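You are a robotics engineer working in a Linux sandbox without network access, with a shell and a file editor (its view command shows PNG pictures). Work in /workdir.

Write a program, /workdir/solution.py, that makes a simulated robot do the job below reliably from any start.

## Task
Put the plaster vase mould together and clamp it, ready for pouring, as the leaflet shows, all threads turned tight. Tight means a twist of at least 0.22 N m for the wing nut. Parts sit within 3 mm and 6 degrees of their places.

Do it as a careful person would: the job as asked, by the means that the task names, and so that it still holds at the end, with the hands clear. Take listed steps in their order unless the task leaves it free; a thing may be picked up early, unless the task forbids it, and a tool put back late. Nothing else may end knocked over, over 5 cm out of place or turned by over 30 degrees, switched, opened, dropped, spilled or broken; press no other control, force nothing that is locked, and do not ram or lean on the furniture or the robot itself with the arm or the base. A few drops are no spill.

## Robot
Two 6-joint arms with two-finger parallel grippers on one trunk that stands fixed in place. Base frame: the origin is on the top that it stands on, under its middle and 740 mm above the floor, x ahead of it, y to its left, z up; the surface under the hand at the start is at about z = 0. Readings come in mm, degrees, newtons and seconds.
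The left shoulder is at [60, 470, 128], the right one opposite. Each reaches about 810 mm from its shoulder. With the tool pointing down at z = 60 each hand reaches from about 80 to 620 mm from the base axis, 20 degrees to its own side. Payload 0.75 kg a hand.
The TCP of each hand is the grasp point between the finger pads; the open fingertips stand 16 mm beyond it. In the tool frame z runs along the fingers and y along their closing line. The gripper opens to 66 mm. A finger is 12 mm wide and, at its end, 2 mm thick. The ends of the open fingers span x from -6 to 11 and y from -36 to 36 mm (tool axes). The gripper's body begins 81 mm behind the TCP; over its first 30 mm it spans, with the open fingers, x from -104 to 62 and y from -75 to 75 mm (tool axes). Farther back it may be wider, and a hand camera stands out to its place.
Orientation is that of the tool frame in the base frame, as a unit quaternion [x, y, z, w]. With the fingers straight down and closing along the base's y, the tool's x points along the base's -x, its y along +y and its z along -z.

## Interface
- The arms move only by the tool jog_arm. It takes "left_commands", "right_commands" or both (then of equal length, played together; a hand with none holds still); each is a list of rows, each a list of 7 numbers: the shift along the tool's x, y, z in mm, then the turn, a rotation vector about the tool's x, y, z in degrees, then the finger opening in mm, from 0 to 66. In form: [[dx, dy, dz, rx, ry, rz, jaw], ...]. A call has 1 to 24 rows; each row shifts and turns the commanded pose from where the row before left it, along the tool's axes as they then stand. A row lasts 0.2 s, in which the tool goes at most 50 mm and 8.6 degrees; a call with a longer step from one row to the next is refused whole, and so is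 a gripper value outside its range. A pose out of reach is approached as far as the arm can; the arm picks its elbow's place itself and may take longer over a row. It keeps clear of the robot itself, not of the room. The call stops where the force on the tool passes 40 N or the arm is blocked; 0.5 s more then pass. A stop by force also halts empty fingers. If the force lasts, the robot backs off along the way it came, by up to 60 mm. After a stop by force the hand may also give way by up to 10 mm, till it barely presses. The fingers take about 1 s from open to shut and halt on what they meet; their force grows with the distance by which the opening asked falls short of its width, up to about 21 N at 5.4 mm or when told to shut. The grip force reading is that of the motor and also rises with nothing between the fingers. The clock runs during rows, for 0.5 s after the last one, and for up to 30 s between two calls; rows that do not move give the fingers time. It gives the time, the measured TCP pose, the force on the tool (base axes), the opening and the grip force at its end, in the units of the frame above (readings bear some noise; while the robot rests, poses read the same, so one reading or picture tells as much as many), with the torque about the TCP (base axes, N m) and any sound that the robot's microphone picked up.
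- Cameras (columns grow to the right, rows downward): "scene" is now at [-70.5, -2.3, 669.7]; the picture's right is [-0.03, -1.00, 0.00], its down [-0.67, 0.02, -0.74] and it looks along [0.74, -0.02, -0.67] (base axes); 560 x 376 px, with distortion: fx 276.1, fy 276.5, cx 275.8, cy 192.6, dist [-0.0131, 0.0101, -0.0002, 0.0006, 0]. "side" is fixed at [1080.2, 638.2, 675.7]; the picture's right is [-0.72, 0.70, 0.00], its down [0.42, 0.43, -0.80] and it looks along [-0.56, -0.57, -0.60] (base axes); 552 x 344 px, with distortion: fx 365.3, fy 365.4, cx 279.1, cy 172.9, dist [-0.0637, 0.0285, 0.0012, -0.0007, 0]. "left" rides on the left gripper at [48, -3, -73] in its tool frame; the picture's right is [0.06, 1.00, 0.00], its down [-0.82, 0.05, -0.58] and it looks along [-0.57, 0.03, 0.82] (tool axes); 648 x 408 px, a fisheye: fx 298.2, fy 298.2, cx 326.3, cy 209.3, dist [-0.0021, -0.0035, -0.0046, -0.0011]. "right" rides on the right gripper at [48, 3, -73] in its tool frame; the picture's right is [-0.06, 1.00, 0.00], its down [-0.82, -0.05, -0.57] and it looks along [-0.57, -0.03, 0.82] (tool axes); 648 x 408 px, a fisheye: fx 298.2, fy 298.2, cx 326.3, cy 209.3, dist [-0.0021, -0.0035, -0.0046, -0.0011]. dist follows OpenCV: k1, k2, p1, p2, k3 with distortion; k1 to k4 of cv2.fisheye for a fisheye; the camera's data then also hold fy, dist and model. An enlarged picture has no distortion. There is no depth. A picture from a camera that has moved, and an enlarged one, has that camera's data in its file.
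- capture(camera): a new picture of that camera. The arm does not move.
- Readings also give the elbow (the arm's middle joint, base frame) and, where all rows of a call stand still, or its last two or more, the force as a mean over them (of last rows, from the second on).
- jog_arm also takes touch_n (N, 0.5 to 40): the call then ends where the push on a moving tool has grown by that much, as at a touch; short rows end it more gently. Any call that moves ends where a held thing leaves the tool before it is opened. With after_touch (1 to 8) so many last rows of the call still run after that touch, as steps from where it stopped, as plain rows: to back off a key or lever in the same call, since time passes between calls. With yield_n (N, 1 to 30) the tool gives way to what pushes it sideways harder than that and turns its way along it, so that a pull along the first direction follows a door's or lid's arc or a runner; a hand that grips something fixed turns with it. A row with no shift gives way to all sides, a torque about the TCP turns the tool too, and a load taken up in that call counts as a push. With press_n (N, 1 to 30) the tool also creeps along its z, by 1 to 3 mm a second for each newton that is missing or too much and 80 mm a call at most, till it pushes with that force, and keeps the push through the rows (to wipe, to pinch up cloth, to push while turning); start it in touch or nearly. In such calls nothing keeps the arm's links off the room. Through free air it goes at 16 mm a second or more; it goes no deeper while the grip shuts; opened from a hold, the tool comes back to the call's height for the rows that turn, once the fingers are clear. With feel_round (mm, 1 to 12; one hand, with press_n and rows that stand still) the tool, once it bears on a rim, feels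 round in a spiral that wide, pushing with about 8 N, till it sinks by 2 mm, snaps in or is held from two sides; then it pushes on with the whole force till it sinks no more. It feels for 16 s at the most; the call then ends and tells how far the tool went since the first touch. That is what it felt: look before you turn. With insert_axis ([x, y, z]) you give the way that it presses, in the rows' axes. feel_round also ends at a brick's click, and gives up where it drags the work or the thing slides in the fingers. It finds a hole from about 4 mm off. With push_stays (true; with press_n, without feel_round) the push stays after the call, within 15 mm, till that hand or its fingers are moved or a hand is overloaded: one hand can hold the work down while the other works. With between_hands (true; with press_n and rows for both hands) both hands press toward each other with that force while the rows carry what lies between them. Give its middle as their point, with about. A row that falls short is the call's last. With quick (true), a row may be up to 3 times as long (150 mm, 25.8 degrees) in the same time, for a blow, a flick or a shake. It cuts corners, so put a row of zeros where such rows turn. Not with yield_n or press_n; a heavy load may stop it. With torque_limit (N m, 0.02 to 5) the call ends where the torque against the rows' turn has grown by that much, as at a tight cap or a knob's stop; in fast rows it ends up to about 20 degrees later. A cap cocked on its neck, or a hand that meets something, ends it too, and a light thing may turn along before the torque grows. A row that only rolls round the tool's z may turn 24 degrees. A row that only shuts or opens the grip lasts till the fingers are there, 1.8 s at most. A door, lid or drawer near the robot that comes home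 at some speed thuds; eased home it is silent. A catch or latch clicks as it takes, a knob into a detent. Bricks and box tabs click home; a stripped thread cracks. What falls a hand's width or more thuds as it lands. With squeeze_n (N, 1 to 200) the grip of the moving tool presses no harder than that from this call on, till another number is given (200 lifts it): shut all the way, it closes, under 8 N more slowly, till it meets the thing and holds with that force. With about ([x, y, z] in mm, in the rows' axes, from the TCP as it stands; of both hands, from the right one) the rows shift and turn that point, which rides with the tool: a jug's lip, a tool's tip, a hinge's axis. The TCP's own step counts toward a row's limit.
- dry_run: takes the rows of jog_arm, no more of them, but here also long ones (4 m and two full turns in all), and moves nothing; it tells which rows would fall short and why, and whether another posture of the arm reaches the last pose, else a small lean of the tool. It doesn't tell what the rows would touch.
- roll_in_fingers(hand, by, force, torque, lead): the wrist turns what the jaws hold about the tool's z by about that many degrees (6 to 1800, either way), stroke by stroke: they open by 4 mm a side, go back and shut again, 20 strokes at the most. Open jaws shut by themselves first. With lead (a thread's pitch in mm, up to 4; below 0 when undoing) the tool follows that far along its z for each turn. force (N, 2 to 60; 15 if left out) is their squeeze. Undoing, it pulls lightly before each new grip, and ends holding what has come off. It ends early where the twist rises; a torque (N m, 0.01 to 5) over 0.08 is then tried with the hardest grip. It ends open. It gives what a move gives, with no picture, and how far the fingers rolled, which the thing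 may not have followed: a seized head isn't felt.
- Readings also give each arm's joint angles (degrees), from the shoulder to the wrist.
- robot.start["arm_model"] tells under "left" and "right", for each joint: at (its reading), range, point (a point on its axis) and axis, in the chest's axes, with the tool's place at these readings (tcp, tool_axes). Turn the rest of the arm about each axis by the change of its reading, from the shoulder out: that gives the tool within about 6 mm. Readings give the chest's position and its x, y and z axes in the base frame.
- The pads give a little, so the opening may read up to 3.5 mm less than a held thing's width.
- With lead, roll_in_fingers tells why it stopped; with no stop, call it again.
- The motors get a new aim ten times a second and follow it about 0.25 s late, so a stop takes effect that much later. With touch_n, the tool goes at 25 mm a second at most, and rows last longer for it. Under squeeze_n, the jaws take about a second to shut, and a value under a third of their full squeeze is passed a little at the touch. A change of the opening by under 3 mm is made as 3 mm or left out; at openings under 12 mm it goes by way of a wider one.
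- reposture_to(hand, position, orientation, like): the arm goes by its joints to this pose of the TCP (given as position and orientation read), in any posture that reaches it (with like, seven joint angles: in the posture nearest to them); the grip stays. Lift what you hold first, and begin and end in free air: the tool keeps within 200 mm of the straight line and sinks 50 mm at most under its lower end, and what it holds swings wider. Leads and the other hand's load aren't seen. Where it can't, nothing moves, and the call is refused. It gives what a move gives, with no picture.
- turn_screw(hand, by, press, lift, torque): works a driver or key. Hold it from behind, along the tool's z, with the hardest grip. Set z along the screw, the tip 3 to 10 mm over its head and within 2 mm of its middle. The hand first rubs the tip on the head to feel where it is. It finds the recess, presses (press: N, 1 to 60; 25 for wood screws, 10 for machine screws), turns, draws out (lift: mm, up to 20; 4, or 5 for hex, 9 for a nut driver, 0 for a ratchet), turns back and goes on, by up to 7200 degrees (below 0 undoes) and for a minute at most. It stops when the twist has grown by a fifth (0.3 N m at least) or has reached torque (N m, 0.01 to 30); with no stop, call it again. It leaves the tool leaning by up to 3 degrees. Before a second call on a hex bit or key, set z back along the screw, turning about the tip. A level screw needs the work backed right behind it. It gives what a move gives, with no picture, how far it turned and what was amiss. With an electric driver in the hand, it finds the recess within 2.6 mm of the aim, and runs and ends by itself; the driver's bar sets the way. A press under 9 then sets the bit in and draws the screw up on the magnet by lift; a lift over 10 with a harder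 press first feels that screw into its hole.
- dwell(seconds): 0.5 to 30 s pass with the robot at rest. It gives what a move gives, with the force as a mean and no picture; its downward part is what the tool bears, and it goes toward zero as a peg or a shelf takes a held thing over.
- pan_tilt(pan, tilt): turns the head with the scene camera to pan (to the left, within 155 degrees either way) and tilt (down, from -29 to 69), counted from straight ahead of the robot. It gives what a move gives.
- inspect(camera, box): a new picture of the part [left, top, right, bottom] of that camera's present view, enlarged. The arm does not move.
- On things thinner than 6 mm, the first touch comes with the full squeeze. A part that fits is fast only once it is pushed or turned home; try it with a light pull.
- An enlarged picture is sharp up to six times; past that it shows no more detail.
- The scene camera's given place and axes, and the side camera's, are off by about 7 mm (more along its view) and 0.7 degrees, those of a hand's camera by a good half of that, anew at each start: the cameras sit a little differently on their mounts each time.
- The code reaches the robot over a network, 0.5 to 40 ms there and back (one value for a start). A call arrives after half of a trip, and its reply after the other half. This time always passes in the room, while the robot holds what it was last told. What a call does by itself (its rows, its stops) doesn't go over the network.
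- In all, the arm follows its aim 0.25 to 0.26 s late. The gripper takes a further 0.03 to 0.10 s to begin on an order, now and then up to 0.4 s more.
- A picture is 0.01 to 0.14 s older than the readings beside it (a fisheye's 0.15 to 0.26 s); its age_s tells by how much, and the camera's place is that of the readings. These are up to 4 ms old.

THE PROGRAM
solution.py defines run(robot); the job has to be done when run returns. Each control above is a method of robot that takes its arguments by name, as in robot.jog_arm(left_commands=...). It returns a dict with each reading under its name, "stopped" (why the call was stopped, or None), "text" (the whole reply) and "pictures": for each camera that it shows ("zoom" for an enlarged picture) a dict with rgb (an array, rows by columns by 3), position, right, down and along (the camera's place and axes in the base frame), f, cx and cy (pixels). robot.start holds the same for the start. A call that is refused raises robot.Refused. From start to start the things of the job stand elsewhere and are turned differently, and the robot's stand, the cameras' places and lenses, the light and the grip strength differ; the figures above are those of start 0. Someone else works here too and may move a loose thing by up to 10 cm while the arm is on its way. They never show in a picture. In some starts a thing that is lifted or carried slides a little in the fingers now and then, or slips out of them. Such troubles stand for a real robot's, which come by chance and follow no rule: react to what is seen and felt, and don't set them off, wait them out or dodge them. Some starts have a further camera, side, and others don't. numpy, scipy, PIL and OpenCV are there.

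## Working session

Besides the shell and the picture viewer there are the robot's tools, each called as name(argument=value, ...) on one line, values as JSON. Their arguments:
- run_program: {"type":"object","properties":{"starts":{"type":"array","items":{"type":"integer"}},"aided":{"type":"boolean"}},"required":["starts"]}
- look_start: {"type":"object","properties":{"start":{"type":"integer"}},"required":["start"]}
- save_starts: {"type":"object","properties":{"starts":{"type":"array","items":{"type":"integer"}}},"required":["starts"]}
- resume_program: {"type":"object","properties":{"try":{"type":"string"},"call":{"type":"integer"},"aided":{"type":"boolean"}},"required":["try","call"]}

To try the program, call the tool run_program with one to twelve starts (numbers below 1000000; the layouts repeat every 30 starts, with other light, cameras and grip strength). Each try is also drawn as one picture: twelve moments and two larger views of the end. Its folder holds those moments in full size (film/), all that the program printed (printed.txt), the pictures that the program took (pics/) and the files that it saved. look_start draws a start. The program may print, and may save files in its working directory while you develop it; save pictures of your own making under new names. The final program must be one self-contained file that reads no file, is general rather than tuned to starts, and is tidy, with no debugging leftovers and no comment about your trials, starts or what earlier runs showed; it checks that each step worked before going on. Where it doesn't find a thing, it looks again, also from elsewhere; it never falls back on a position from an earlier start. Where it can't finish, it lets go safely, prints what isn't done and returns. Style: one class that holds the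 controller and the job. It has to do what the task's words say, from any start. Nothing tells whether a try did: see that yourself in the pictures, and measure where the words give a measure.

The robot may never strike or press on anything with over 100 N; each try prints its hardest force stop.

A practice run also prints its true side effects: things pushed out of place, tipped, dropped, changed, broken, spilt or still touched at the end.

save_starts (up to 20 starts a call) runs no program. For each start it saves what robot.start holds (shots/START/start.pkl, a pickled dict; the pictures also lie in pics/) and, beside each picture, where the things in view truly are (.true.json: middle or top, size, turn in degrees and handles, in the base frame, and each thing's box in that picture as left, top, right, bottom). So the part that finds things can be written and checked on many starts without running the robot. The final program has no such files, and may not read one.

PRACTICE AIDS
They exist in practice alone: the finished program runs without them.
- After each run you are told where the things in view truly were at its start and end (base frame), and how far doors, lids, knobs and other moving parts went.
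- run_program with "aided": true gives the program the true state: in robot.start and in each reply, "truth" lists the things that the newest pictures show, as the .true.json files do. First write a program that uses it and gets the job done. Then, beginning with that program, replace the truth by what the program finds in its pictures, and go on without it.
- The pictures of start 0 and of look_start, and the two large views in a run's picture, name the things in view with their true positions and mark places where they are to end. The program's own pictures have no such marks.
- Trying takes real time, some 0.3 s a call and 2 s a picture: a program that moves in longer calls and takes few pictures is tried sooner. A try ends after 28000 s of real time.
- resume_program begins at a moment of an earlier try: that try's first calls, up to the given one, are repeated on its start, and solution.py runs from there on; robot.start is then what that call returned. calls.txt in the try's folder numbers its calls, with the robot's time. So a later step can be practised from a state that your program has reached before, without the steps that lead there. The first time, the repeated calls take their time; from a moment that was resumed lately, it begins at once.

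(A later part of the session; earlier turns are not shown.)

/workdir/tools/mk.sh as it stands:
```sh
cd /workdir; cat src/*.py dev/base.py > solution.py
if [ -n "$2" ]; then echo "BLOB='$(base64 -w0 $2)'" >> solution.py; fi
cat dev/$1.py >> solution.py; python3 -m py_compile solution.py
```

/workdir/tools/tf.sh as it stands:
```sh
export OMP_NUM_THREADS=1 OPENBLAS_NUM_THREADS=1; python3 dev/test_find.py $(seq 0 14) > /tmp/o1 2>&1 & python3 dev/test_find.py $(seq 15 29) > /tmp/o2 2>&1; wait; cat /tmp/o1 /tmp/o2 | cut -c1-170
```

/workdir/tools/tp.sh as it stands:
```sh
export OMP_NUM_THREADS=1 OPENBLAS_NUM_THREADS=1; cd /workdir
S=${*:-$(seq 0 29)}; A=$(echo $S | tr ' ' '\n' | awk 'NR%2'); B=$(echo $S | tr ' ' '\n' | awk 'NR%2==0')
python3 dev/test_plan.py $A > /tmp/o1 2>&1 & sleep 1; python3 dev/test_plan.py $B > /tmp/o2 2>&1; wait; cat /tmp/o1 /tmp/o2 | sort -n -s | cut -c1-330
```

```bash
cd /workdir; sh tools/mk.sh full; sh tools/tp.sh 3 9 2>&1 | cut -c1-200 | tail -8; sh tools/tf.sh 3 9 2>&1 | tail -4 | cut -c1-200
```

```text
3 11s DRAG1(412,-11,103) si8:R0/0L22/23 nu29:L37/29s24w12TR39/39w12uR0/0
9 17s DRAG2(412,-8,89) si9:R30/30R22/22 FAIL-side(268,-337,90) nu15:L18/48w41TL0/0 nu22:L36/56w11lR45/22w12TR0/0
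26 0.87 0.73 4s [1. 8.] z 12.9 
27 0.88 0.74 5s [3. 0.] z 13.1 
28 0.91 0.74 5s [ 6. -8.] z 13.4 
29 0.89 0.74 4s [ -0. -17.] z 10.3 side [ 8. -2. -5.] y-1 t1; side [-7.  1.  2.] y-1 t1
```

run_program(starts=[180,181,182,183,184,185,186,187,188,189,190,191])

```text
start 180: the program ran to its end; ended at 1401 s after 916 calls; force stops 0; side effects: none; picture: runs/064_start180/film.png
truly, at the start (base frame, mm): mould base middle [413.0, -26.0, 81.0], turned -169.0 degrees; plaster mould side middle [348.0, -193.0, 50.0], turned -71.0 degrees; plaster mould side middle [460.0, -187.0, 50.0], turned 72.0 degrees; plaster mould side middle [609.0, -62.0, 50.0], turned -32.0 degrees; plaster mould side middle [342.0, -330.0, 50.0], turned -138.0 degrees; mould hoop middle [585.0, 166.0, 20.0], turned 107.0 degrees; plaster mould collar middle [606.0, 372.0, 21.0], turned 30.0 degrees; wooden yoke middle [331.0, 257.0, 29.0], turned 91.0 degrees; slip funnel middle [416.0, 286.0, 39.0], turned 37.0 degrees; wing nut middle [611.0, 8.0, 21.0], turned -176.0 degrees; wing nut middle [473.0, 158.0, 21.0], turned -59.0 degrees; vase mould leaflet middle [166.0, -44.0, 133.0], turned 87.0 degrees; mould ware board middle [460.0, -11.0, 16.0], turned 91.0 degrees
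truly, at the end (base frame, mm): mould base middle [381.0, 3.0, 81.0], turned -102.0 degrees; plaster mould side middle [388.0, 36.0, 78.0], turned 77.0 degrees; plaster mould side middle [374.0, -29.0, 78.0], turned -103.0 degrees; plaster mould side middle [349.0, 10.0, 78.0], turned 167.0 degrees; plaster mould side middle [414.0, -4.0, 78.0], turned -12.0 degrees; mould hoop middle [381.0, 2.0, 80.0], turned 78.0 degrees; plaster mould collar middle [381.0, 3.0, 119.0], turned -12.0 degrees; wooden yoke middle [381.0, 4.0, 133.0], turned -103.0 degrees; slip funnel middle [381.0, 3.0, 147.0], turned 140.0 degrees; wing nut middle [365.0, -73.0, 149.0], turned 178.0 degrees; wing nut middle [398.0, 80.0, 149.0], turned 85.0 degrees
Trouble: the mould isn't where it was.
The mould is together and clamped.

start 181: the program ran to its end; ended at 1374 s after 909 calls; force stops 0; side effects: none; picture: runs/064_start181/film.png
truly, at the start (base frame, mm): mould base middle [421.0, -94.0, 81.0], turned -162.0 degrees; plaster mould side middle [578.0, -424.0, 50.0], turned 126.0 degrees; plaster mould side middle [561.0, -287.0, 50.0], turned 90.0 degrees; plaster mould side middle [340.0, -254.0, 50.0], turned 129.0 degrees; plaster mould side middle [459.0, -430.0, 50.0], turned 176.0 degrees; mould hoop middle [536.0, 215.0, 20.0], turned 96.0 degrees; plaster mould collar middle [580.0, 372.0, 21.0], turned -145.0 degrees; wooden yoke middle [330.0, 240.0, 29.0], turned 90.0 degrees; slip funnel middle [408.0, 271.0, 39.0], turned 8.0 degrees; wing nut middle [311.0, 52.0, 21.0], turned -150.0 degrees; wing nut middle [478.0, 402.0, 9.0], turned -70.0 degrees; vase mould leaflet middle [169.0, -23.0, 133.0], turned 91.0 degrees; mould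 ware board middle [455.0, -30.0, 16.0], turned 90.0 degrees
truly, at the end (base frame, mm): mould base middle [397.0, 5.0, 81.0], turned -109.0 degrees; plaster mould side middle [386.0, -27.0, 78.0], turned -109.0 degrees; plaster mould side middle [366.0, 16.0, 78.0], turned 161.0 degrees; plaster mould side middle [408.0, 36.0, 78.0], turned 71.0 degrees; plaster mould side middle [429.0, -7.0, 78.0], turned -19.0 degrees; mould hoop middle [397.0, 4.0, 80.0], turned 72.0 degrees; plaster mould collar middle [397.0, 5.0, 119.0], turned -109.0 degrees; wooden yoke middle [397.0, 5.0, 133.0], turned -109.0 degrees; slip funnel middle [397.0, 5.0, 147.0], turned 102.0 degrees; wing nut middle [423.0, 78.0, 149.0], turned 70.0 degrees; wing nut middle [372.0, -69.0, 149.0], turned 179.0 degrees
The mould is together and clamped.

start 182: the program ran to its end; ended at 1435 s after 965 calls; force stops 0; side effects: none; picture: runs/064_start182/film.png
truly, at the start (base frame, mm): mould base middle [425.0, -80.0, 81.0], turned 90.0 degrees; plaster mould side middle [401.0, -373.0, 50.0], turned 16.0 degrees; plaster mould side middle [561.0, -196.0, 50.0], turned -117.0 degrees; plaster mould side middle [579.0, -374.0, 50.0], turned 59.0 degrees; plaster mould side middle [586.0, -447.0, 50.0], turned 80.0 degrees; mould hoop middle [530.0, 120.0, 20.0], turned 90.0 degrees; plaster mould collar middle [563.0, 308.0, 21.0], turned -79.0 degrees; wooden yoke middle [330.0, 190.0, 29.0], turned 90.0 degrees; slip funnel middle [411.0, 202.0, 39.0], turned -36.0 degrees; wing nut middle [405.0, 100.0, 23.0], turned 90.0 degrees; wing nut middle [300.0, -36.0, 21.0], turned 20.0 degrees; vase mould leaflet middle [169.0, -67.0, 133.0], turned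 90.0 degrees; mould ware board middle [455.0, -80.0, 16.0], turned 90.0 degrees
truly, at the end (base frame, mm): mould base middle [407.0, -29.0, 81.0], turned 103.0 degrees; plaster mould side middle [415.0, -62.0, 78.0], turned -78.0 degrees; plaster mould side middle [375.0, -37.0, 78.0], turned -167.0 degrees; plaster mould side middle [440.0, -22.0, 78.0], turned 13.0 degrees; plaster mould side middle [400.0, 3.0, 78.0], turned 102.0 degrees; mould hoop middle [408.0, -30.0, 80.0], turned -77.0 degrees; plaster mould collar middle [408.0, -30.0, 119.0], turned -168.0 degrees; wooden yoke middle [407.0, -30.0, 133.0], turned -77.0 degrees; slip funnel middle [407.0, -30.0, 147.0], turned 93.0 degrees; wing nut middle [390.0, 47.0, 149.0], turned 75.0 degrees; wing nut middle [425.0, -105.0, 149.0], turned 176.0 degrees
The mould is together and clamped.

start 183: the program ran to its end; ended at 1685 s after 1128 calls; force stops 0; side effects: none; picture: runs/064_start183/film.png
truly, at the start (base frame, mm): mould base middle [425.0, -30.0, 81.0], turned 90.0 degrees; plaster mould side middle [438.0, -204.0, 50.0], turned -167.0 degrees; plaster mould side middle [313.0, -107.0, 50.0], turned 158.0 degrees; plaster mould side middle [324.0, -207.0, 50.0], turned 54.0 degrees; plaster mould side middle [395.0, -422.0, 50.0], turned -99.0 degrees; mould hoop middle [575.0, 173.0, 20.0], turned 138.0 degrees; plaster mould collar middle [526.0, 371.0, 21.0], turned 24.0 degrees; wooden yoke middle [330.0, 240.0, 29.0], turned 90.0 degrees; slip funnel middle [415.0, 315.0, 41.0], turned 90.0 degrees; wing nut middle [627.0, 26.0, 10.0], turned -65.0 degrees; wing nut middle [405.0, 225.0, 23.0], turned 90.0 degrees; vase mould leaflet middle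 [164.0, -4.0, 133.0], turned 89.0 degrees; mould ware board middle [455.0, -30.0, 16.0], turned 90.0 degrees
truly, at the end (base frame, mm): mould base middle [395.0, 1.0, 81.0], turned 110.0 degrees; plaster mould side middle [364.0, -10.0, 78.0], turned -160.0 degrees; plaster mould side middle [427.0, 12.0, 78.0], turned 20.0 degrees; plaster mould side middle [384.0, 32.0, 78.0], turned 110.0 degrees; plaster mould side middle [407.0, -30.0, 78.0], turned -70.0 degrees; mould hoop middle [395.0, 1.0, 80.0], turned 111.0 degrees; plaster mould collar middle [395.0, 1.0, 119.0], turned -161.0 degrees; wooden yoke middle [394.0, 1.0, 133.0], turned -70.0 degrees; slip funnel middle [413.0, 316.0, 41.0], turned 90.0 degrees; wing nut middle [460.0, 152.0, 23.0], turned -120.0 degrees; wing nut middle [369.0, 74.0, 149.0], turned 76.0 degrees
Trouble: the nut gets no nearer to its place.
Trouble: the nut isn't where it was.
Trouble: the fingers have not closed on the thing.
Trouble: the fingers have not closed on the thing.
Trouble: the nut gets no nearer to its place.
Trouble: the nut gets no nearer to its place.
Trouble: the nut gets no nearer to its place.
Trouble: the nut gets no nearer to its place.
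Trouble: the nut gets no nearer to its place.
Trouble: the nut isn't seen in the hand.
Not done: nut, funnel.

start 184: the program ran to its end; ended at 1376 s after 905 calls; force stops 0; side effects: none; picture: runs/064_start184/film.png
truly, at the start (base frame, mm): mould base middle [419.0, -22.0, 81.0], turned -153.0 degrees; plaster mould side middle [507.0, -383.0, 50.0], turned 67.0 degrees; plaster mould side middle [574.0, -287.0, 50.0], turned 91.0 degrees; plaster mould side middle [608.0, -25.0, 50.0], turned -163.0 degrees; plaster mould side middle [403.0, -318.0, 50.0], turned 179.0 degrees; mould hoop middle [461.0, 216.0, 20.0], turned -10.0 degrees; plaster mould collar middle [601.0, 378.0, 21.0], turned 130.0 degrees; wooden yoke middle [329.0, 285.0, 29.0], turned 90.0 degrees; slip funnel middle [414.0, 360.0, 41.0], turned 90.0 degrees; wing nut middle [600.0, 114.0, 21.0], turned -86.0 degrees; wing nut middle [269.0, 365.0, 7.0], turned -73.0 degrees; vase mould leaflet middle [163.0, 7.0, 133.0], turned 89.0 degrees; mould ware board middle [452.0, 15.0, 16.0], turned 90.0 degrees
truly, at the end (base frame, mm): mould base middle [386.0, 28.0, 81.0], turned -94.0 degrees; plaster mould side middle [420.0, 26.0, 78.0], turned -3.0 degrees; plaster mould side middle [388.0, 61.0, 78.0], turned 87.0 degrees; plaster mould side middle [353.0, 29.0, 78.0], turned 175.0 degrees; plaster mould side middle [384.0, -6.0, 78.0], turned -93.0 degrees; mould hoop middle [386.0, 27.0, 80.0], turned 88.0 degrees; plaster mould collar middle [386.0, 28.0, 119.0], turned 87.0 degrees; wooden yoke middle [385.0, 27.0, 133.0], turned -94.0 degrees; slip funnel middle [386.0, 27.0, 147.0], turned 176.0 degrees; wing nut middle [391.0, 106.0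, 149.0], turned 80.0 degrees; wing nut middle [381.0, -50.0, 149.0], turned -179.0 degrees
The mould is together and clamped.

start 185: the program ran to its end; ended at 1413 s after 925 calls; force stops 0; side effects: none; picture: runs/064_start185/film.png
truly, at the start (base frame, mm): mould base middle [418.0, -31.0, 81.0], turned 174.0 degrees; plaster mould side middle [304.0, -263.0, 50.0], turned -137.0 degrees; plaster mould side middle [587.0, -52.0, 50.0], turned -156.0 degrees; plaster mould side middle [399.0, -304.0, 50.0], turned 32.0 degrees; plaster mould side middle [375.0, -385.0, 50.0], turned -84.0 degrees; mould hoop middle [611.0, 187.0, 20.0], turned 30.0 degrees; plaster mould collar middle [565.0, 420.0, 21.0], turned -18.0 degrees; wooden yoke middle [336.0, 284.0, 29.0], turned 90.0 degrees; slip funnel middle [438.0, 283.0, 39.0], turned -13.0 degrees; wing nut middle [364.0, 442.0, 10.0], turned 32.0 degrees; wing nut middle [459.0, 158.0, 21.0], turned 1.0 degrees; vase mould leaflet middle [171.0, 43.0, 133.0], turned 88.0 degrees; mould ware board middle [463.0, 15.0, 16.0], turned 90.0 degrees
truly, at the end (base frame, mm): mould base middle [391.0, -17.0, 81.0], turned 97.0 degrees; plaster mould side middle [394.0, -50.0, 78.0], turned -83.0 degrees; plaster mould side middle [358.0, -21.0, 78.0], turned -173.0 degrees; plaster mould side middle [387.0, 16.0, 78.0], turned 97.0 degrees; plaster mould side middle [423.0, -13.0, 78.0], turned 7.0 degrees; mould hoop middle [390.0, -18.0, 80.0], turned 97.0 degrees; plaster mould collar middle [391.0, -17.0, 119.0], turned -173.0 degrees; wooden yoke middle [390.0, -18.0, 133.0], turned -83.0 degrees; slip funnel middle [390.0, -18.0, 147.0], turned 86.0 degrees; wing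 nut middle [399.0, -94.0, 149.0], turned 172.0 degrees; wing nut middle [382.0, 61.0, 149.0], turned 80.0 degrees
The mould is together and clamped.

start 186: the program ran to its end; ended at 1436 s after 968 calls; force stops 0; side effects: none; picture: runs/064_start186/film.png
truly, at the start (base frame, mm): mould base middle [541.0, -186.0, 81.0], turned 86.0 degrees; plaster mould side middle [576.0, 5.0, 50.0], turned 125.0 degrees; plaster mould side middle [487.0, -360.0, 50.0], turned 179.0 degrees; plaster mould side middle [401.0, 47.0, 50.0], turned -137.0 degrees; plaster mould side middle [360.0, -257.0, 50.0], turned 34.0 degrees; mould hoop middle [521.0, 137.0, 20.0], turned -160.0 degrees; plaster mould collar middle [587.0, 337.0, 21.0], turned -157.0 degrees; wooden yoke middle [329.0, 237.0, 29.0], turned 91.0 degrees; slip funnel middle [413.0, 314.0, 41.0], turned 91.0 degrees; wing nut middle [445.0, 397.0, 10.0], turned -43.0 degrees; wing nut middle [307.0, 91.0, 21.0], turned -173.0 degrees; vase mould leaflet middle [166.0, -20.0, 133.0], turned 90.0 degrees; mould ware board middle [459.0, -30.0, 16.0], turned 91.0 degrees
truly, at the end (base frame, mm): mould base middle [397.0, -27.0, 81.0], turned 97.0 degrees; plaster mould side middle [364.0, -31.0, 78.0], turned -173.0 degrees; plaster mould side middle [393.0, 6.0, 78.0], turned 97.0 degrees; plaster mould side middle [430.0, -23.0, 78.0], turned 7.0 degrees; plaster mould side middle [401.0, -60.0, 78.0], turned -83.0 degrees; mould hoop middle [398.0, -27.0, 80.0], turned -80.0 degrees; plaster mould collar middle [397.0, -27.0, 119.0], turned -173.0 degrees; wooden yoke middle [398.0, -26.0, 133.0], turned -83.0 degrees; slip funnel middle [397.0, -26.0, 147.0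], turned -139.0 degrees; wing nut middle [407.0, -104.0, 149.0], turned -179.0 degrees; wing nut middle [387.0, 51.0, 149.0], turned -119.0 degrees
The mould is together and clamped.

start 187: the program ran to its end; ended at 884 s after 624 calls; force stops 0; side effects: none; picture: runs/064_start187/film.png
truly, at the start (base frame, mm): mould base middle [401.0, 14.0, 81.0], turned -105.0 degrees; plaster mould side middle [359.0, -247.0, 50.0], turned -55.0 degrees; plaster mould side middle [479.0, -173.0, 50.0], turned -109.0 degrees; plaster mould side middle [389.0, -329.0, 50.0], turned -71.0 degrees; plaster mould side middle [479.0, -323.0, 50.0], turned -36.0 degrees; mould hoop middle [555.0, 256.0, 20.0], turned -93.0 degrees; plaster mould collar middle [596.0, 449.0, 21.0], turned -44.0 degrees; wooden yoke middle [327.0, 328.0, 29.0], turned 91.0 degrees; slip funnel middle [410.0, 404.0, 41.0], turned 91.0 degrees; wing nut middle [637.0, 42.0, 8.0], turned 132.0 degrees; wing nut middle [399.0, 182.0, 21.0], turned -173.0 degrees; vase mould leaflet middle [161.0, 85.0, 133.0], turned 92.0 degrees; mould ware board middle [458.0, 60.0, 16.0], turned 91.0 degrees
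truly, at the end (base frame, mm): mould base middle [401.0, 14.0, 81.0], turned -105.0 degrees; plaster mould side middle [369.0, 22.0, 78.0], turned 165.0 degrees; plaster mould side middle [434.0, 6.0, 78.0], turned -14.0 degrees; plaster mould side middle [393.0, -18.0, 78.0], turned -104.0 degrees; plaster mould side middle [410.0, 46.0, 78.0], turned 75.0 degrees; mould hoop middle [402.0, 14.0, 80.0], turned -104.0 degrees; plaster mould collar middle [401.0, 14.0, 119.0], turned 165.0 degrees; wooden yoke middle [401.0, 13.0, 133.0], turned -105.0 degrees; slip funnel middle [410.0, 404.0, 41.0], turned 91.0 degrees; wing nut middle [638.0, 42.0, 8.0], turned 131.0 degrees; wing nut middle [421.0, 90.0, 149.0], turned -96.0 degrees
Trouble: the fingers have not closed on the thing.
Trouble: no nut is within reach.
Trouble: no nut is within reach.
Trouble: no nut is within reach.
Trouble: no nut is within reach.
Trouble: no nut is within reach.
Trouble: no nut is within reach.
Trouble: no nut is within reach.
Trouble: no nut is within reach.
Trouble: no nut is within reach.
Trouble: no nut is within reach.
Not done: nut, funnel.

start 188: the program ran to its end; ended at 1456 s after 926 calls; force stops 0; side effects: none; picture: runs/064_start188/film.png
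truly, at the start (base frame, mm): mould base middle [413.0, -33.0, 81.0], turned 157.0 degrees; plaster mould side middle [473.0, -379.0, 50.0], turned -73.0 degrees; plaster mould side middle [574.0, -132.0, 50.0], turned -8.0 degrees; plaster mould side middle [521.0, -230.0, 50.0], turned -85.0 degrees; plaster mould side middle [358.0, -374.0, 50.0], turned 15.0 degrees; mould hoop middle [543.0, 186.0, 20.0], turned 45.0 degrees; plaster mould collar middle [530.0, 355.0, 21.0], turned 90.0 degrees; wooden yoke middle [330.0, 290.0, 29.0], turned 90.0 degrees; slip funnel middle [415.0, 365.0, 41.0], turned 90.0 degrees; wing nut middle [611.0, 319.0, 21.0], turned 71.0 degrees; wing nut middle [454.0, 452.0, 9.0], turned 73.0 degrees; vase mould leaflet middle [170.0, 10.0, 133.0], turned 89.0 degrees; mould ware board middle [455.0, 20.0, 16.0], turned 90.0 degrees
truly, at the end (base frame, mm): mould base middle [392.0, 1.0, 81.0], turned 107.0 degrees; plaster mould side middle [383.0, 33.0, 78.0], turned 106.0 degrees; plaster mould side middle [360.0, -9.0, 78.0], turned -164.0 degrees; plaster mould side middle [424.0, 11.0, 78.0], turned 17.0 degrees; plaster mould side middle [402.0, -30.0, 78.0], turned -74.0 degrees; mould hoop middle [392.0, 1.0, 80.0], turned 108.0 degrees; plaster mould collar middle [392.0, 1.0, 119.0], turned -73.0 degrees; wooden yoke middle [392.0, 0.0, 133.0], turned -73.0 degrees; slip funnel middle [392.0, 0.0, 147.0], turned -136.0 degrees; wing nut middle [370.0, 76.0, 149.0], turned 79.0 degrees; wing nut middle [415.0, -73.0, 149.0], turned -176.0 degrees
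The mould is together and clamped.

start 189: the program ran to its end; ended at 1467 s after 953 calls; force stops 0; side effects: none; picture: runs/064_start189/film.png
truly, at the start (base frame, mm): mould base middle [427.0, -49.0, 81.0], turned 90.0 degrees; plaster mould side middle [588.0, -90.0, 50.0], turned -35.0 degrees; plaster mould side middle [481.0, -345.0, 50.0], turned 61.0 degrees; plaster mould side middle [300.0, -191.0, 50.0], turned 179.0 degrees; plaster mould side middle [226.0, -340.0, 18.0], turned -1.0 degrees; mould hoop middle [533.0, 151.0, 20.0], turned 90.0 degrees; plaster mould collar middle [549.0, 340.0, 21.0], turned 131.0 degrees; wooden yoke middle [333.0, 221.0, 29.0], turned 90.0 degrees; slip funnel middle [418.0, 296.0, 41.0], turned 90.0 degrees; wing nut middle [614.0, 48.0, 21.0], turned -50.0 degrees; wing nut middle [315.0, 60.0, 21.0], turned -161.0 degrees; vase mould leaflet middle [170.0, -30.0, 133.0], turned 90.0 degrees; mould ware board middle [457.0, -49.0, 16.0], turned 90.0 degrees
truly, at the end (base frame, mm): mould base middle [390.0, 0.0, 81.0], turned 77.0 degrees; plaster mould side middle [382.0, -32.0, 78.0], turned -103.0 degrees; plaster mould side middle [422.0, -8.0, 78.0], turned -14.0 degrees; plaster mould side middle [398.0, 33.0, 78.0], turned 76.0 degrees; plaster mould side middle [358.0, 8.0, 78.0], turned 166.0 degrees; mould hoop middle [390.0, 0.0, 80.0], turned 77.0 degrees; plaster mould collar middle [390.0, 0.0, 119.0], turned 166.0 degrees; wooden yoke middle [390.0, 1.0, 133.0], turned -104.0 degrees; slip funnel middle [390.0, 0.0, 147.0], turned -167.0 degrees; wing nut middle [372.0, -76.0, 149.0], turned 176.0 degrees; wing nut middle [408.0, 76.0, 149.0], turned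 81.0 degrees
Trouble: the left arm was stopped: stopped in row 12 (left hand): the held thing left the tool; the commanded 
Trouble: the fingers have not closed on the thing.
The mould is together and clamped.

start 190: the program ran to its end; ended at 1910 s after 1270 calls; force stops 0; side effects: none; picture: runs/064_start190/film.png
truly, at the start (base frame, mm): mould base middle [425.0, 4.0, 81.0], turned 163.0 degrees; plaster mould side middle [594.0, 26.0, 50.0], turned -80.0 degrees; plaster mould side middle [444.0, -159.0, 50.0], turned -109.0 degrees; plaster mould side middle [574.0, -74.0, 50.0], turned 174.0 degrees; plaster mould side middle [541.0, -276.0, 50.0], turned 14.0 degrees; mould hoop middle [526.0, 223.0, 20.0], turned -104.0 degrees; plaster mould collar middle [597.0, 371.0, 21.0], turned -167.0 degrees; wooden yoke middle [337.0, 307.0, 29.0], turned 89.0 degrees; slip funnel middle [423.0, 380.0, 41.0], turned 89.0 degrees; wing nut middle [409.0, 278.0, 21.0], turned -72.0 degrees; wing nut middle [356.0, 127.0, 21.0], turned 134.0 degrees; vase mould leaflet middle [165.0, 72.0, 133.0], turned 90.0 degrees; mould ware board middle [457.0, 35.0, 16.0], turned 89.0 degrees
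truly, at the end (base frame, mm): mould base middle [407.0, 12.0, 81.0], turned -99.0 degrees; plaster mould side middle [402.0, -21.0, 78.0], turned -99.0 degrees; plaster mould side middle [374.0, 17.0, 78.0], turned 171.0 degrees; plaster mould side middle [412.0, 45.0, 78.0], turned 81.0 degrees; plaster mould side middle [440.0, 7.0, 78.0], turned -9.0 degrees; mould hoop middle [407.0, 11.0, 80.0], turned -98.0 degrees; plaster mould collar middle [407.0, 12.0, 119.0], turned 171.0 degrees; wooden yoke middle [407.0, 11.0, 133.0], turned -99.0 degrees; slip funnel middle [407.0, 11.0, 147.0], turned 170.0 degrees; wing nut middle [419.0, 89.0, 149.0], turned 84.0 degrees; wing nut middle [395.0, -65.0, 149.0], turned -176.0 degrees
Trouble: the nut gets no nearer to its place.
Trouble: the nut gets no nearer to its place.
Trouble: the nut gets no nearer to its place.
Trouble: the nut gets no nearer to its place.
Trouble: the nut isn't seen in the hand.
The mould is together and clamped.

start 191: the program ran to its end; ended at 1616 s after 1038 calls; force stops 0; side effects: none; picture: runs/064_start191/film.png
truly, at the start (base frame, mm): mould base middle [594.0, 38.0, 80.0], turned 90.0 degrees; plaster mould side middle [534.0, -170.0, 50.0], turned 173.0 degrees; plaster mould side middle [452.0, -325.0, 50.0], turned 19.0 degrees; plaster mould side middle [619.0, -261.0, 50.0], turned -177.0 degrees; plaster mould side middle [338.0, -288.0, 50.0], turned 120.0 degrees; mould hoop middle [532.0, 263.0, 20.0], turned 90.0 degrees; plaster mould collar middle [585.0, 415.0, 21.0], turned -45.0 degrees; wooden yoke middle [332.0, 332.0, 29.0], turned 90.0 degrees; slip funnel middle [454.0, 382.0, 40.0], turned 178.0 degrees; wing nut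 middle [412.0, 497.0, 9.0], turned -111.0 degrees; wing nut middle [327.0, 169.0, 20.0], turned 165.0 degrees; vase mould leaflet middle [170.0, 53.0, 133.0], turned 91.0 degrees; mould ware board middle [457.0, 62.0, 16.0], turned 90.0 degrees
truly, at the end (base frame, mm): mould base middle [369.0, 3.0, 81.0], turned 79.0 degrees; plaster mould side middle [375.0, 35.0, 78.0], turned 79.0 degrees; plaster mould side middle [401.0, -4.0, 78.0], turned -11.0 degrees; plaster mould side middle [336.0, 9.0, 78.0], turned 169.0 degrees; plaster mould side middle [362.0, -30.0, 78.0], turned -100.0 degrees; mould hoop middle [369.0, 3.0, 80.0], turned 81.0 degrees; plaster mould collar middle [368.0, 2.0, 119.0], turned 79.0 degrees; wooden yoke middle [368.0, 2.0, 133.0], turned 80.0 degrees; slip funnel middle [368.0, 3.0, 147.0], turned 140.0 degrees; wing nut middle [383.0, 79.0, 149.0], turned 81.0 degrees; wing nut middle [354.0, -74.0, 149.0], turned -13.0 degrees
Trouble: the left arm was stopped: stopped in row 9 (left hand): the held thing left the tool; the commanded p
Trouble: the left arm was stopped: stopped in row 22 (left hand): the held thing left the tool; the commanded 
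The mould is together and clamped.
```

```bash
cd /workdir; awk '/CHECKPOINT 1[0-9]|CHECKPOINT 2[0-9]/{p=1} p' runs/064_start183/log.txt | grep -v "roll q\|mould score\|base score\|settle\|on rod" | cut -c1-175 | head -150
```

```text
CHECKPOINT 10 call 693
[1023] fit_part nut
   plan nut left cost 22.0 n2 lean 29/39 s12 w12 at [21. -2. 23.] from [458. 231.] t0 r0 to [ 366. -162.   12.] t0 2.8s
   plan nut left cost 22.0 n2 lean 29/39 s12 w12 at [21. -2. 23.] from [458. 231.] t0 r0 to [ 366. -162.   12.] t0 2.9s
   v81 nut score 0.10 share 0.91 moved [13.8 16.3  0.3 -6.6  1.6 32.7]
Trouble: the nut isn't where it was.
CHECKPOINT 11 call 712
   new nu(497,280,2/0)
[1052] fit_part nut
   plan nut left cost 23.5 n3 lean 22/33 s12 w12 at [21. -1. 23.] from [497. 280.] t0 r0 to [546. -26.  12.] t0 3.7s
   plan nut left cost 23.5 n3 lean 22/33 s12 w12 at [21. -1. 23.] from [497. 280.] t0 r0 to [546. -26.  12.] t0 5.3s
   v83 nut score 0.82 share 0.91 moved [ 1.  -0.6  0.5 -1.  -0.1  0.1]
   closed 0.0 23.4
Trouble: the fingers have not closed on the thing.
CHECKPOINT 12 call 741
[1093] fit_part nut
   plan nut left cost 25.0 n3 lean 21/33 s12 w12 at [21.  3. 23.] from [487. 277.] t0 r0 to [546.  19.  12.] t0 3.2s
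   plan nut left cost 25.0 n3 lean 21/33 s12 w12 at [21.  3. 23.] from [487. 277.] t0 r0 to [546.  19.  12.] t0 3.4s
   v85 nut score 0.79 share 0.92 moved [  0.9  -2.    0.4   0.7   0.1 -16.8]
   closed 0.0 23.3
Trouble: the fingers have not closed on the thing.
CHECKPOINT 13 call 770
[1134] fit_part nut
   plan nut left cost 25.0 n2 lean 29/39 s12 w12 at [21. -2. 23.] from [488. 275.] t0 r0 to [ 366. -162.   12.] t0 3.1s
   plan nut left cost 25.0 n2 lean 29/39 s12 w12 at [21. -2. 23.] from [488. 275.] t0 r0 to [ 366. -162.   12.] t0 4.1s
   v87 nut score 0.84 share 0.91 moved [-6.3  1.9 -0.   0.5 -0.1  0.8]
   closed 11.4 33.3
   v88 nut score 0.82 share 0.84 moved [-2.3 -3.7  1.1  3.3  3.4  9.5]
   plan nut left cost 20.8 n3 lean 29/33 s0 w12 at [20.  0. 23.] from [483. 271.] t7 r7 to [523. 289.  12.] t0 3.3s
[1162] set_down left  
   v89 nut score 0.89 share 0.83 moved [ 0.1 -0.1 -0.1 -0.6 -1.3  1.3]
   plan nut left cost 23.7 n3 lean 45/45 s0 w41 at [ 0.  6. 27.] from [523. 289.] t0 r0 to [591. -26.  12.] t0 3.4s
   v90 nut score 0.87 share 0.95 moved [ 0.4 -2.8 -0.5 -0.1 -0.2 -2.2]
   closed 40.5 32.9
   v91 nut score 0.82 share 0.92 moved [ 0.6  0.8  0.3 -0.6 -0.6 -0.9]
   plan nut left cost 18.1 n3 lean 45/18 s0 w41 at [-0.  7. 27.] from [524. 288.] t1 r-1 to [456. 158.  16.] t27 2.4s
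[1214] set_down left  
   v92 nut score 0.80 share 0.93 moved [ 0.1 -0.7 -0.8 -0.6  1.1 -1.9]
Trouble: the nut gets no nearer to its place.
CHECKPOINT 14 call 836
[1245] fit_part nut
   plan nut left cost 24.4 n2 lean 22/22 s0 w41 at [ 0.  1. 28.] from [457. 163.] t0 r0 to [ 321. -117.   12.] t0 2.8s
   plan nut left cost 24.4 n2 lean 22/22 s0 w41 at [ 0.  1. 28.] from [457. 163.] t0 r0 to [ 321. -117.   12.] t0 2.7s
   v94 nut score 0.86 share 0.93 moved [ 0.5 -0.3  0.2 -0.6  0.2 -0.4]
   closed 40.5 32.7
   v95 nut score 0.87 share 0.96 moved [ 0.1  0.5  0.2  0.6 -0.1 -0.2]
   plan nut left cost 17.8 n3 lean 23/4 s0 w41 at [-0.  1. 28.] from [458. 164.] t0 r-0 to [456. 226.  16.] t27 2.1s
[1270] set_down left  
   v96 nut score 0.84 share 0.96 moved [ 0.  -0.3 -0.6 -0.5 -0.  -0.1]
   plan nut left cost 24.4 n2 lean 22/22 s0 w41 at [ 0.  1. 28.] from [456. 221.] t0 r0 to [ 321. -117.   12.] t0 3.3s
   v97 nut score 0.87 share 0.94 moved [-0.9  9.7  0.  -0.4  0.3 -3. ]
   closed 40.5 33.0
   v98 nut score 0.88 share 0.96 moved [-0.  -0.1 -0.   0.5 -0.   0.1]
   plan nut left cost 17.8 n3 lean 23/4 s0 w41 at [ 0.  2. 28.] from [455. 231.] t0 r-0 to [456. 226.  16.] t27 2.2s
[1305] set_down left  
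   v99 nut score 0.84 share 0.96 moved [ 0.  -0.2 -0.5 -0.6  0.4 -0.2]
Trouble: the nut gets no nearer to its place.
CHECKPOINT 15 call 898
[1332] fit_part nut
   plan nut left cost 24.4 n3 lean 30/30 s0 w17 at [ 8.  0. 16.] from [454. 229.] t0 r0 to [546.  19.  12.] t0 2.5s
   plan nut left cost 24.4 n3 lean 30/30 s0 w17 at [ 8.  0. 16.] from [454. 229.] t0 r0 to [546.  19.  12.] t0 2.9s
   v101 nut score 0.80 share 0.95 moved [-0.3 -1.2  0.2  0.4  3.9 -0.4]
   closed 15.8 32.7
   v102 nut score 0.85 share 0.96 moved [ 1.3  0.1  0.4  0.6 -1.2  0.1]
   plan nut left cost 17.7 n3 lean 34/21 s0 w17 at [ 7.  0. 15.] from [456. 227.] t3 r-3 to [452. 157.  16.] t27 2.1s
[1357] set_down left  
   v103 nut score 0.85 share 0.96 moved [-0.2  0.4 -0.1  2.   0.6 -0.1]
   plan nut left cost 25.1 n3 lean 36/36 s0 w12 at [20. -6. 22.] from [456. 154.] t0 r0 to [546.  19.  12.] t0 2.8s
   v104 nut score 0.82 share 0.92 moved [-4.8  4.5  0.5 -0.4  0.4  2.8]
   closed 11.2 32.6
   v105 nut score 0.80 share 0.56 moved [-0.  -0.8  0.5 -2.5  1.   0.3]
   plan nut left cost 20.3 n3 lean 36/33 s0 w12 at [20. -6. 22.] from [451. 156.] t3 r-3 to [456. 154.  12.] t0 2.2s
[1394] set_down left  
   v106 nut score 0.79 share 0.56 moved [ 0.   0.   0.  -0.  -0.1 -0.1]
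Trouble: the nut gets no nearer to its place.
CHECKPOINT 16 call 959
[1418] fit_part nut
   plan nut left cost 27.1 n4 lean 0/0 s0 w17 at [ 1.  0. 18.] from [456. 154.] t0 r0 to [456. 154.  12.] t0 2.9s
   plan nut left cost 27.1 n4 lean 0/0 s0 w17 at [ 1.  0. 18.] from [456. 154.] t0 r0 to [456. 154.  12.] t0 2.9s
   v108 nut score 0.84 share 0.96 moved [ 1.4 -0.4  0.6 -0.3  0.1 -0.8]
   closed 15.8 33.0
   v109 nut score 0.83 share 0.90 moved [ 0.2  0.3  0.2  1.1 -1.   1. ]
   plan nut left cost 17.3 n3 lean 0/2 s0 w17 at [ 2. -0. 18.] from [457. 153.] t1 r1 to [456. 154.  12.] t0 3.1s
[1446] set_down left  
   v110 nut score 0.82 share 0.91 moved [-0.   0.2 -0.   0.7  0.1  1. ]
   plan nut left cost 26.3 n3 lean 22/22 s0 w17 at [ 6.  0. 17.] from [456. 154.] t0 r0 to [546.  19.  12.] t0 3.1s
   v111 nut score 0.85 share 0.97 moved [ 1.1 -0.6  0.4 -0.2 -0.7 -1.6]
   closed 15.8 33.1
   v112 nut score 0.87 share 0.94 moved [-0.6  0.2  0.3  1.5  0.5  0.2]
   plan nut left cost 17.6 n3 lean 21/18 s0 w17 at [ 7.  0. 17.] from [457. 152.] t1 r1 to [452. 150.  16.] t27 2.1s
[1484] set_down left  
   v113 nut score 0.84 share 0.95 moved [-0.   0.1 -0.   0.5  0.3 -0.4]
Trouble: the nut gets no nearer to its place.
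CHECKPOINT 17 call 1024
[1518] fit_part nut
   plan nut left cost 26.9 n3 lean 38/38 s15 w41 at [ 0.  9. 24.] from [456. 154.] t0 r0 to [591.  19.  12.] t0 3.3s
   plan nut left cost 26.9 n3 lean 38/38 s15 w41 at [ 0.  9. 24.] from [456. 154.] t0 r0 to [591.  19.  12.] t0 3.4s
   v115 nut score 0.86 share 0.96 moved [-4.9 -5.4  0.8 -0.3  0.   2.6]
   plan nut left cost 27.7 n3 lean 45/45 s0 w41 at [ 0.  6. 27.] from [451. 148.] t0 r0 to [591. -26.  12.] t0 3.6s
   v116 nut score 0.87 share 0.95 moved [-0.1  0.9 -0.  -0.4  0.3 -0.4]
   closed 40.5 32.9
   v117 nut score 0.86 share 0.95 moved [ 0.1 -0.3 -0.9  0.5 -0.2  0.6]
   plan nut left cost 18.1 n3 lean 46/18 s0 w41 at [ 0.  6. 28.] from [451. 147.] t0 r-0 to [456. 158.  16.] t27 2.7s
[1559] set_down left  
   v118 nut score 0.79 share 0.93 moved [-0.  -0.6 -0.6 -0.5  2.7 -3.2]
   plan nut left cost 26.9 n3 lean 38/38 s15 w41 at [ 0.  9. 24.] from [456. 154.] t0 r0 to [591.  19.  12.] t0 3.2s
   v119 nut score 0.86 share 0.95 moved [-1.   8.3  1.1 -0.5  0.1  0.9]
   plan nut left cost 27.7 n3 lean 22/22 s0 w41 at [ 0.  7. 26.] from [455. 162.] t0 r0 to [546.  64.  12.] t0 3.1s
   v120 nut score 0.81 share 0.96 moved [-0.1 -0.2  1.  -0.7 -0.5  0.1]
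   closed 40.5 33.5
   v121 nut score 0.82 share 0.96 moved [-0.3 -0.  -1.7  2.1  1.3 -0.3]
   plan nut left cost 17.8 n3 lean 23/3 s0 w41 at [-0.  8. 27.] from [454. 161.] t2 r-1 to [456. 158.  16.] t27 2.0s
[1609] set_down left  
   v122 nut score 0.86 share 0.95 moved [-0.2 -0.5  0.  -1.9  1.2  0.6]
Trouble: the nut gets no nearer to its place.
CHECKPOINT 18 call 1095
   v123 nut score 0.47 share 0.89 moved [-4.2  9.6  0.4  1.9 -0.4  5.5]
   new nu(456,168,-3/0)
[1638] fit_part nut
   plan nut left cost 27.6 n2 lean 22/39 s24 w12 at [21. -2. 23.] from [456. 168.] t0 r0 to [ 366. -162.   12.] t0 3.0s
   plan nut left cost 27.6 n2 lean 22/39 s24 w12 at [21. -2. 23.] from [456. 168.] t0 r0 to [ 366. -162.   12.] t0 3.0s
   v124 nut score 0.87 share 0.93 moved [ 0.5 -1.8  0.1  0.6 -0.1 -0.6]
   closed 2.9 32.9
   v125 nut score 0.23 share 0.61 moved [ 2.  -0.2 -1.   3.6 -1.1 -0.1]
   v125 nut score 0.26 share 0.65 moved [-0.5 -2.  -0.5 -0.5  0.5  1.4]
   v125 nut score 0.31 share 0.44 moved [ 0.9  1.3  0.7  1.9 -1.6 -3. ]
Trouble: the nut isn't seen in the hand.
Not done: nut, funnel.
```

```bash
cd /workdir; grep -n "new\|plan nut\|Trouble\|closed\|CHECKPOINT" runs/064_start187/log.txt | cut -c1-230 | sed -n '1p;40,75p'; ls -d runs/*_start{7,37,67,97,127,157} 2>/dev/null; grep -H "^   new" runs/0[456]*/log.txt | grep -o "^[^:]*\|nu(6[23][0-9],[0-9,-]*/[0-9]*)" | grep -B1 "^nu" | grep -v "^--" | paste - - | head -30
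```

```text
6:   new ba(394,12,75/0) fu(407,405,2/1) ho(550,254,87/0) yo(321,326,91/0) co(592,447,-44/0) si(483,-144,-109/0) si(332,-222,-55/0) si(445,-307,-36/0) si(371,-300,-71/0) nu(394,169,-174/91) nu(623,32,133/88)
242:CHECKPOINT 13 call 568
245:   plan nut None 5.5s
246:Trouble: no nut is within reach.
247:CHECKPOINT 14 call 576
250:   plan nut None 5.7s
251:Trouble: no nut is within reach.
252:CHECKPOINT 15 call 584
255:   plan nut None 5.9s
256:Trouble: no nut is within reach.
257:CHECKPOINT 16 call 592
260:   plan nut None 5.6s
261:Trouble: no nut is within reach.
262:CHECKPOINT 17 call 600
265:   plan nut None 6.5s
266:Trouble: no nut is within reach.
267:CHECKPOINT 18 call 608
270:   plan nut None 5.8s
271:Trouble: no nut is within reach.
272:CHECKPOINT 19 call 616
275:   plan nut None 6.1s
276:Trouble: no nut is within reach.
runs/018_start7
runs/021_start7
runs/022_start7
runs/023_start7
runs/024_start7
runs/025_start7
runs/026_start7
runs/027_start7
runs/028_start7
runs/029_start7
runs/030_start7
runs/031_start7
runs/032_start7
runs/033_start7
runs/034_start7
runs/035_start7
runs/036_start7
runs/037_start7
runs/038_start7
runs/039_start7
runs/040_start7
runs/057_start97
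runs/041_start24/log.txt	nu(636,46,66/0)
runs/047_start39/log.txt	nu(636,63,-48/90)
runs/057_start97/log.txt	nu(624,27,132/87)
runs/062_start118/log.txt	nu(621,-114,-152/90)
runs/062_start118/log.txt	nu(622,-112,-152/90)
runs/063_start159/log.txt	nu(626,53,-48/91)
runs/064_start187/log.txt	nu(623,32,133/88)
```

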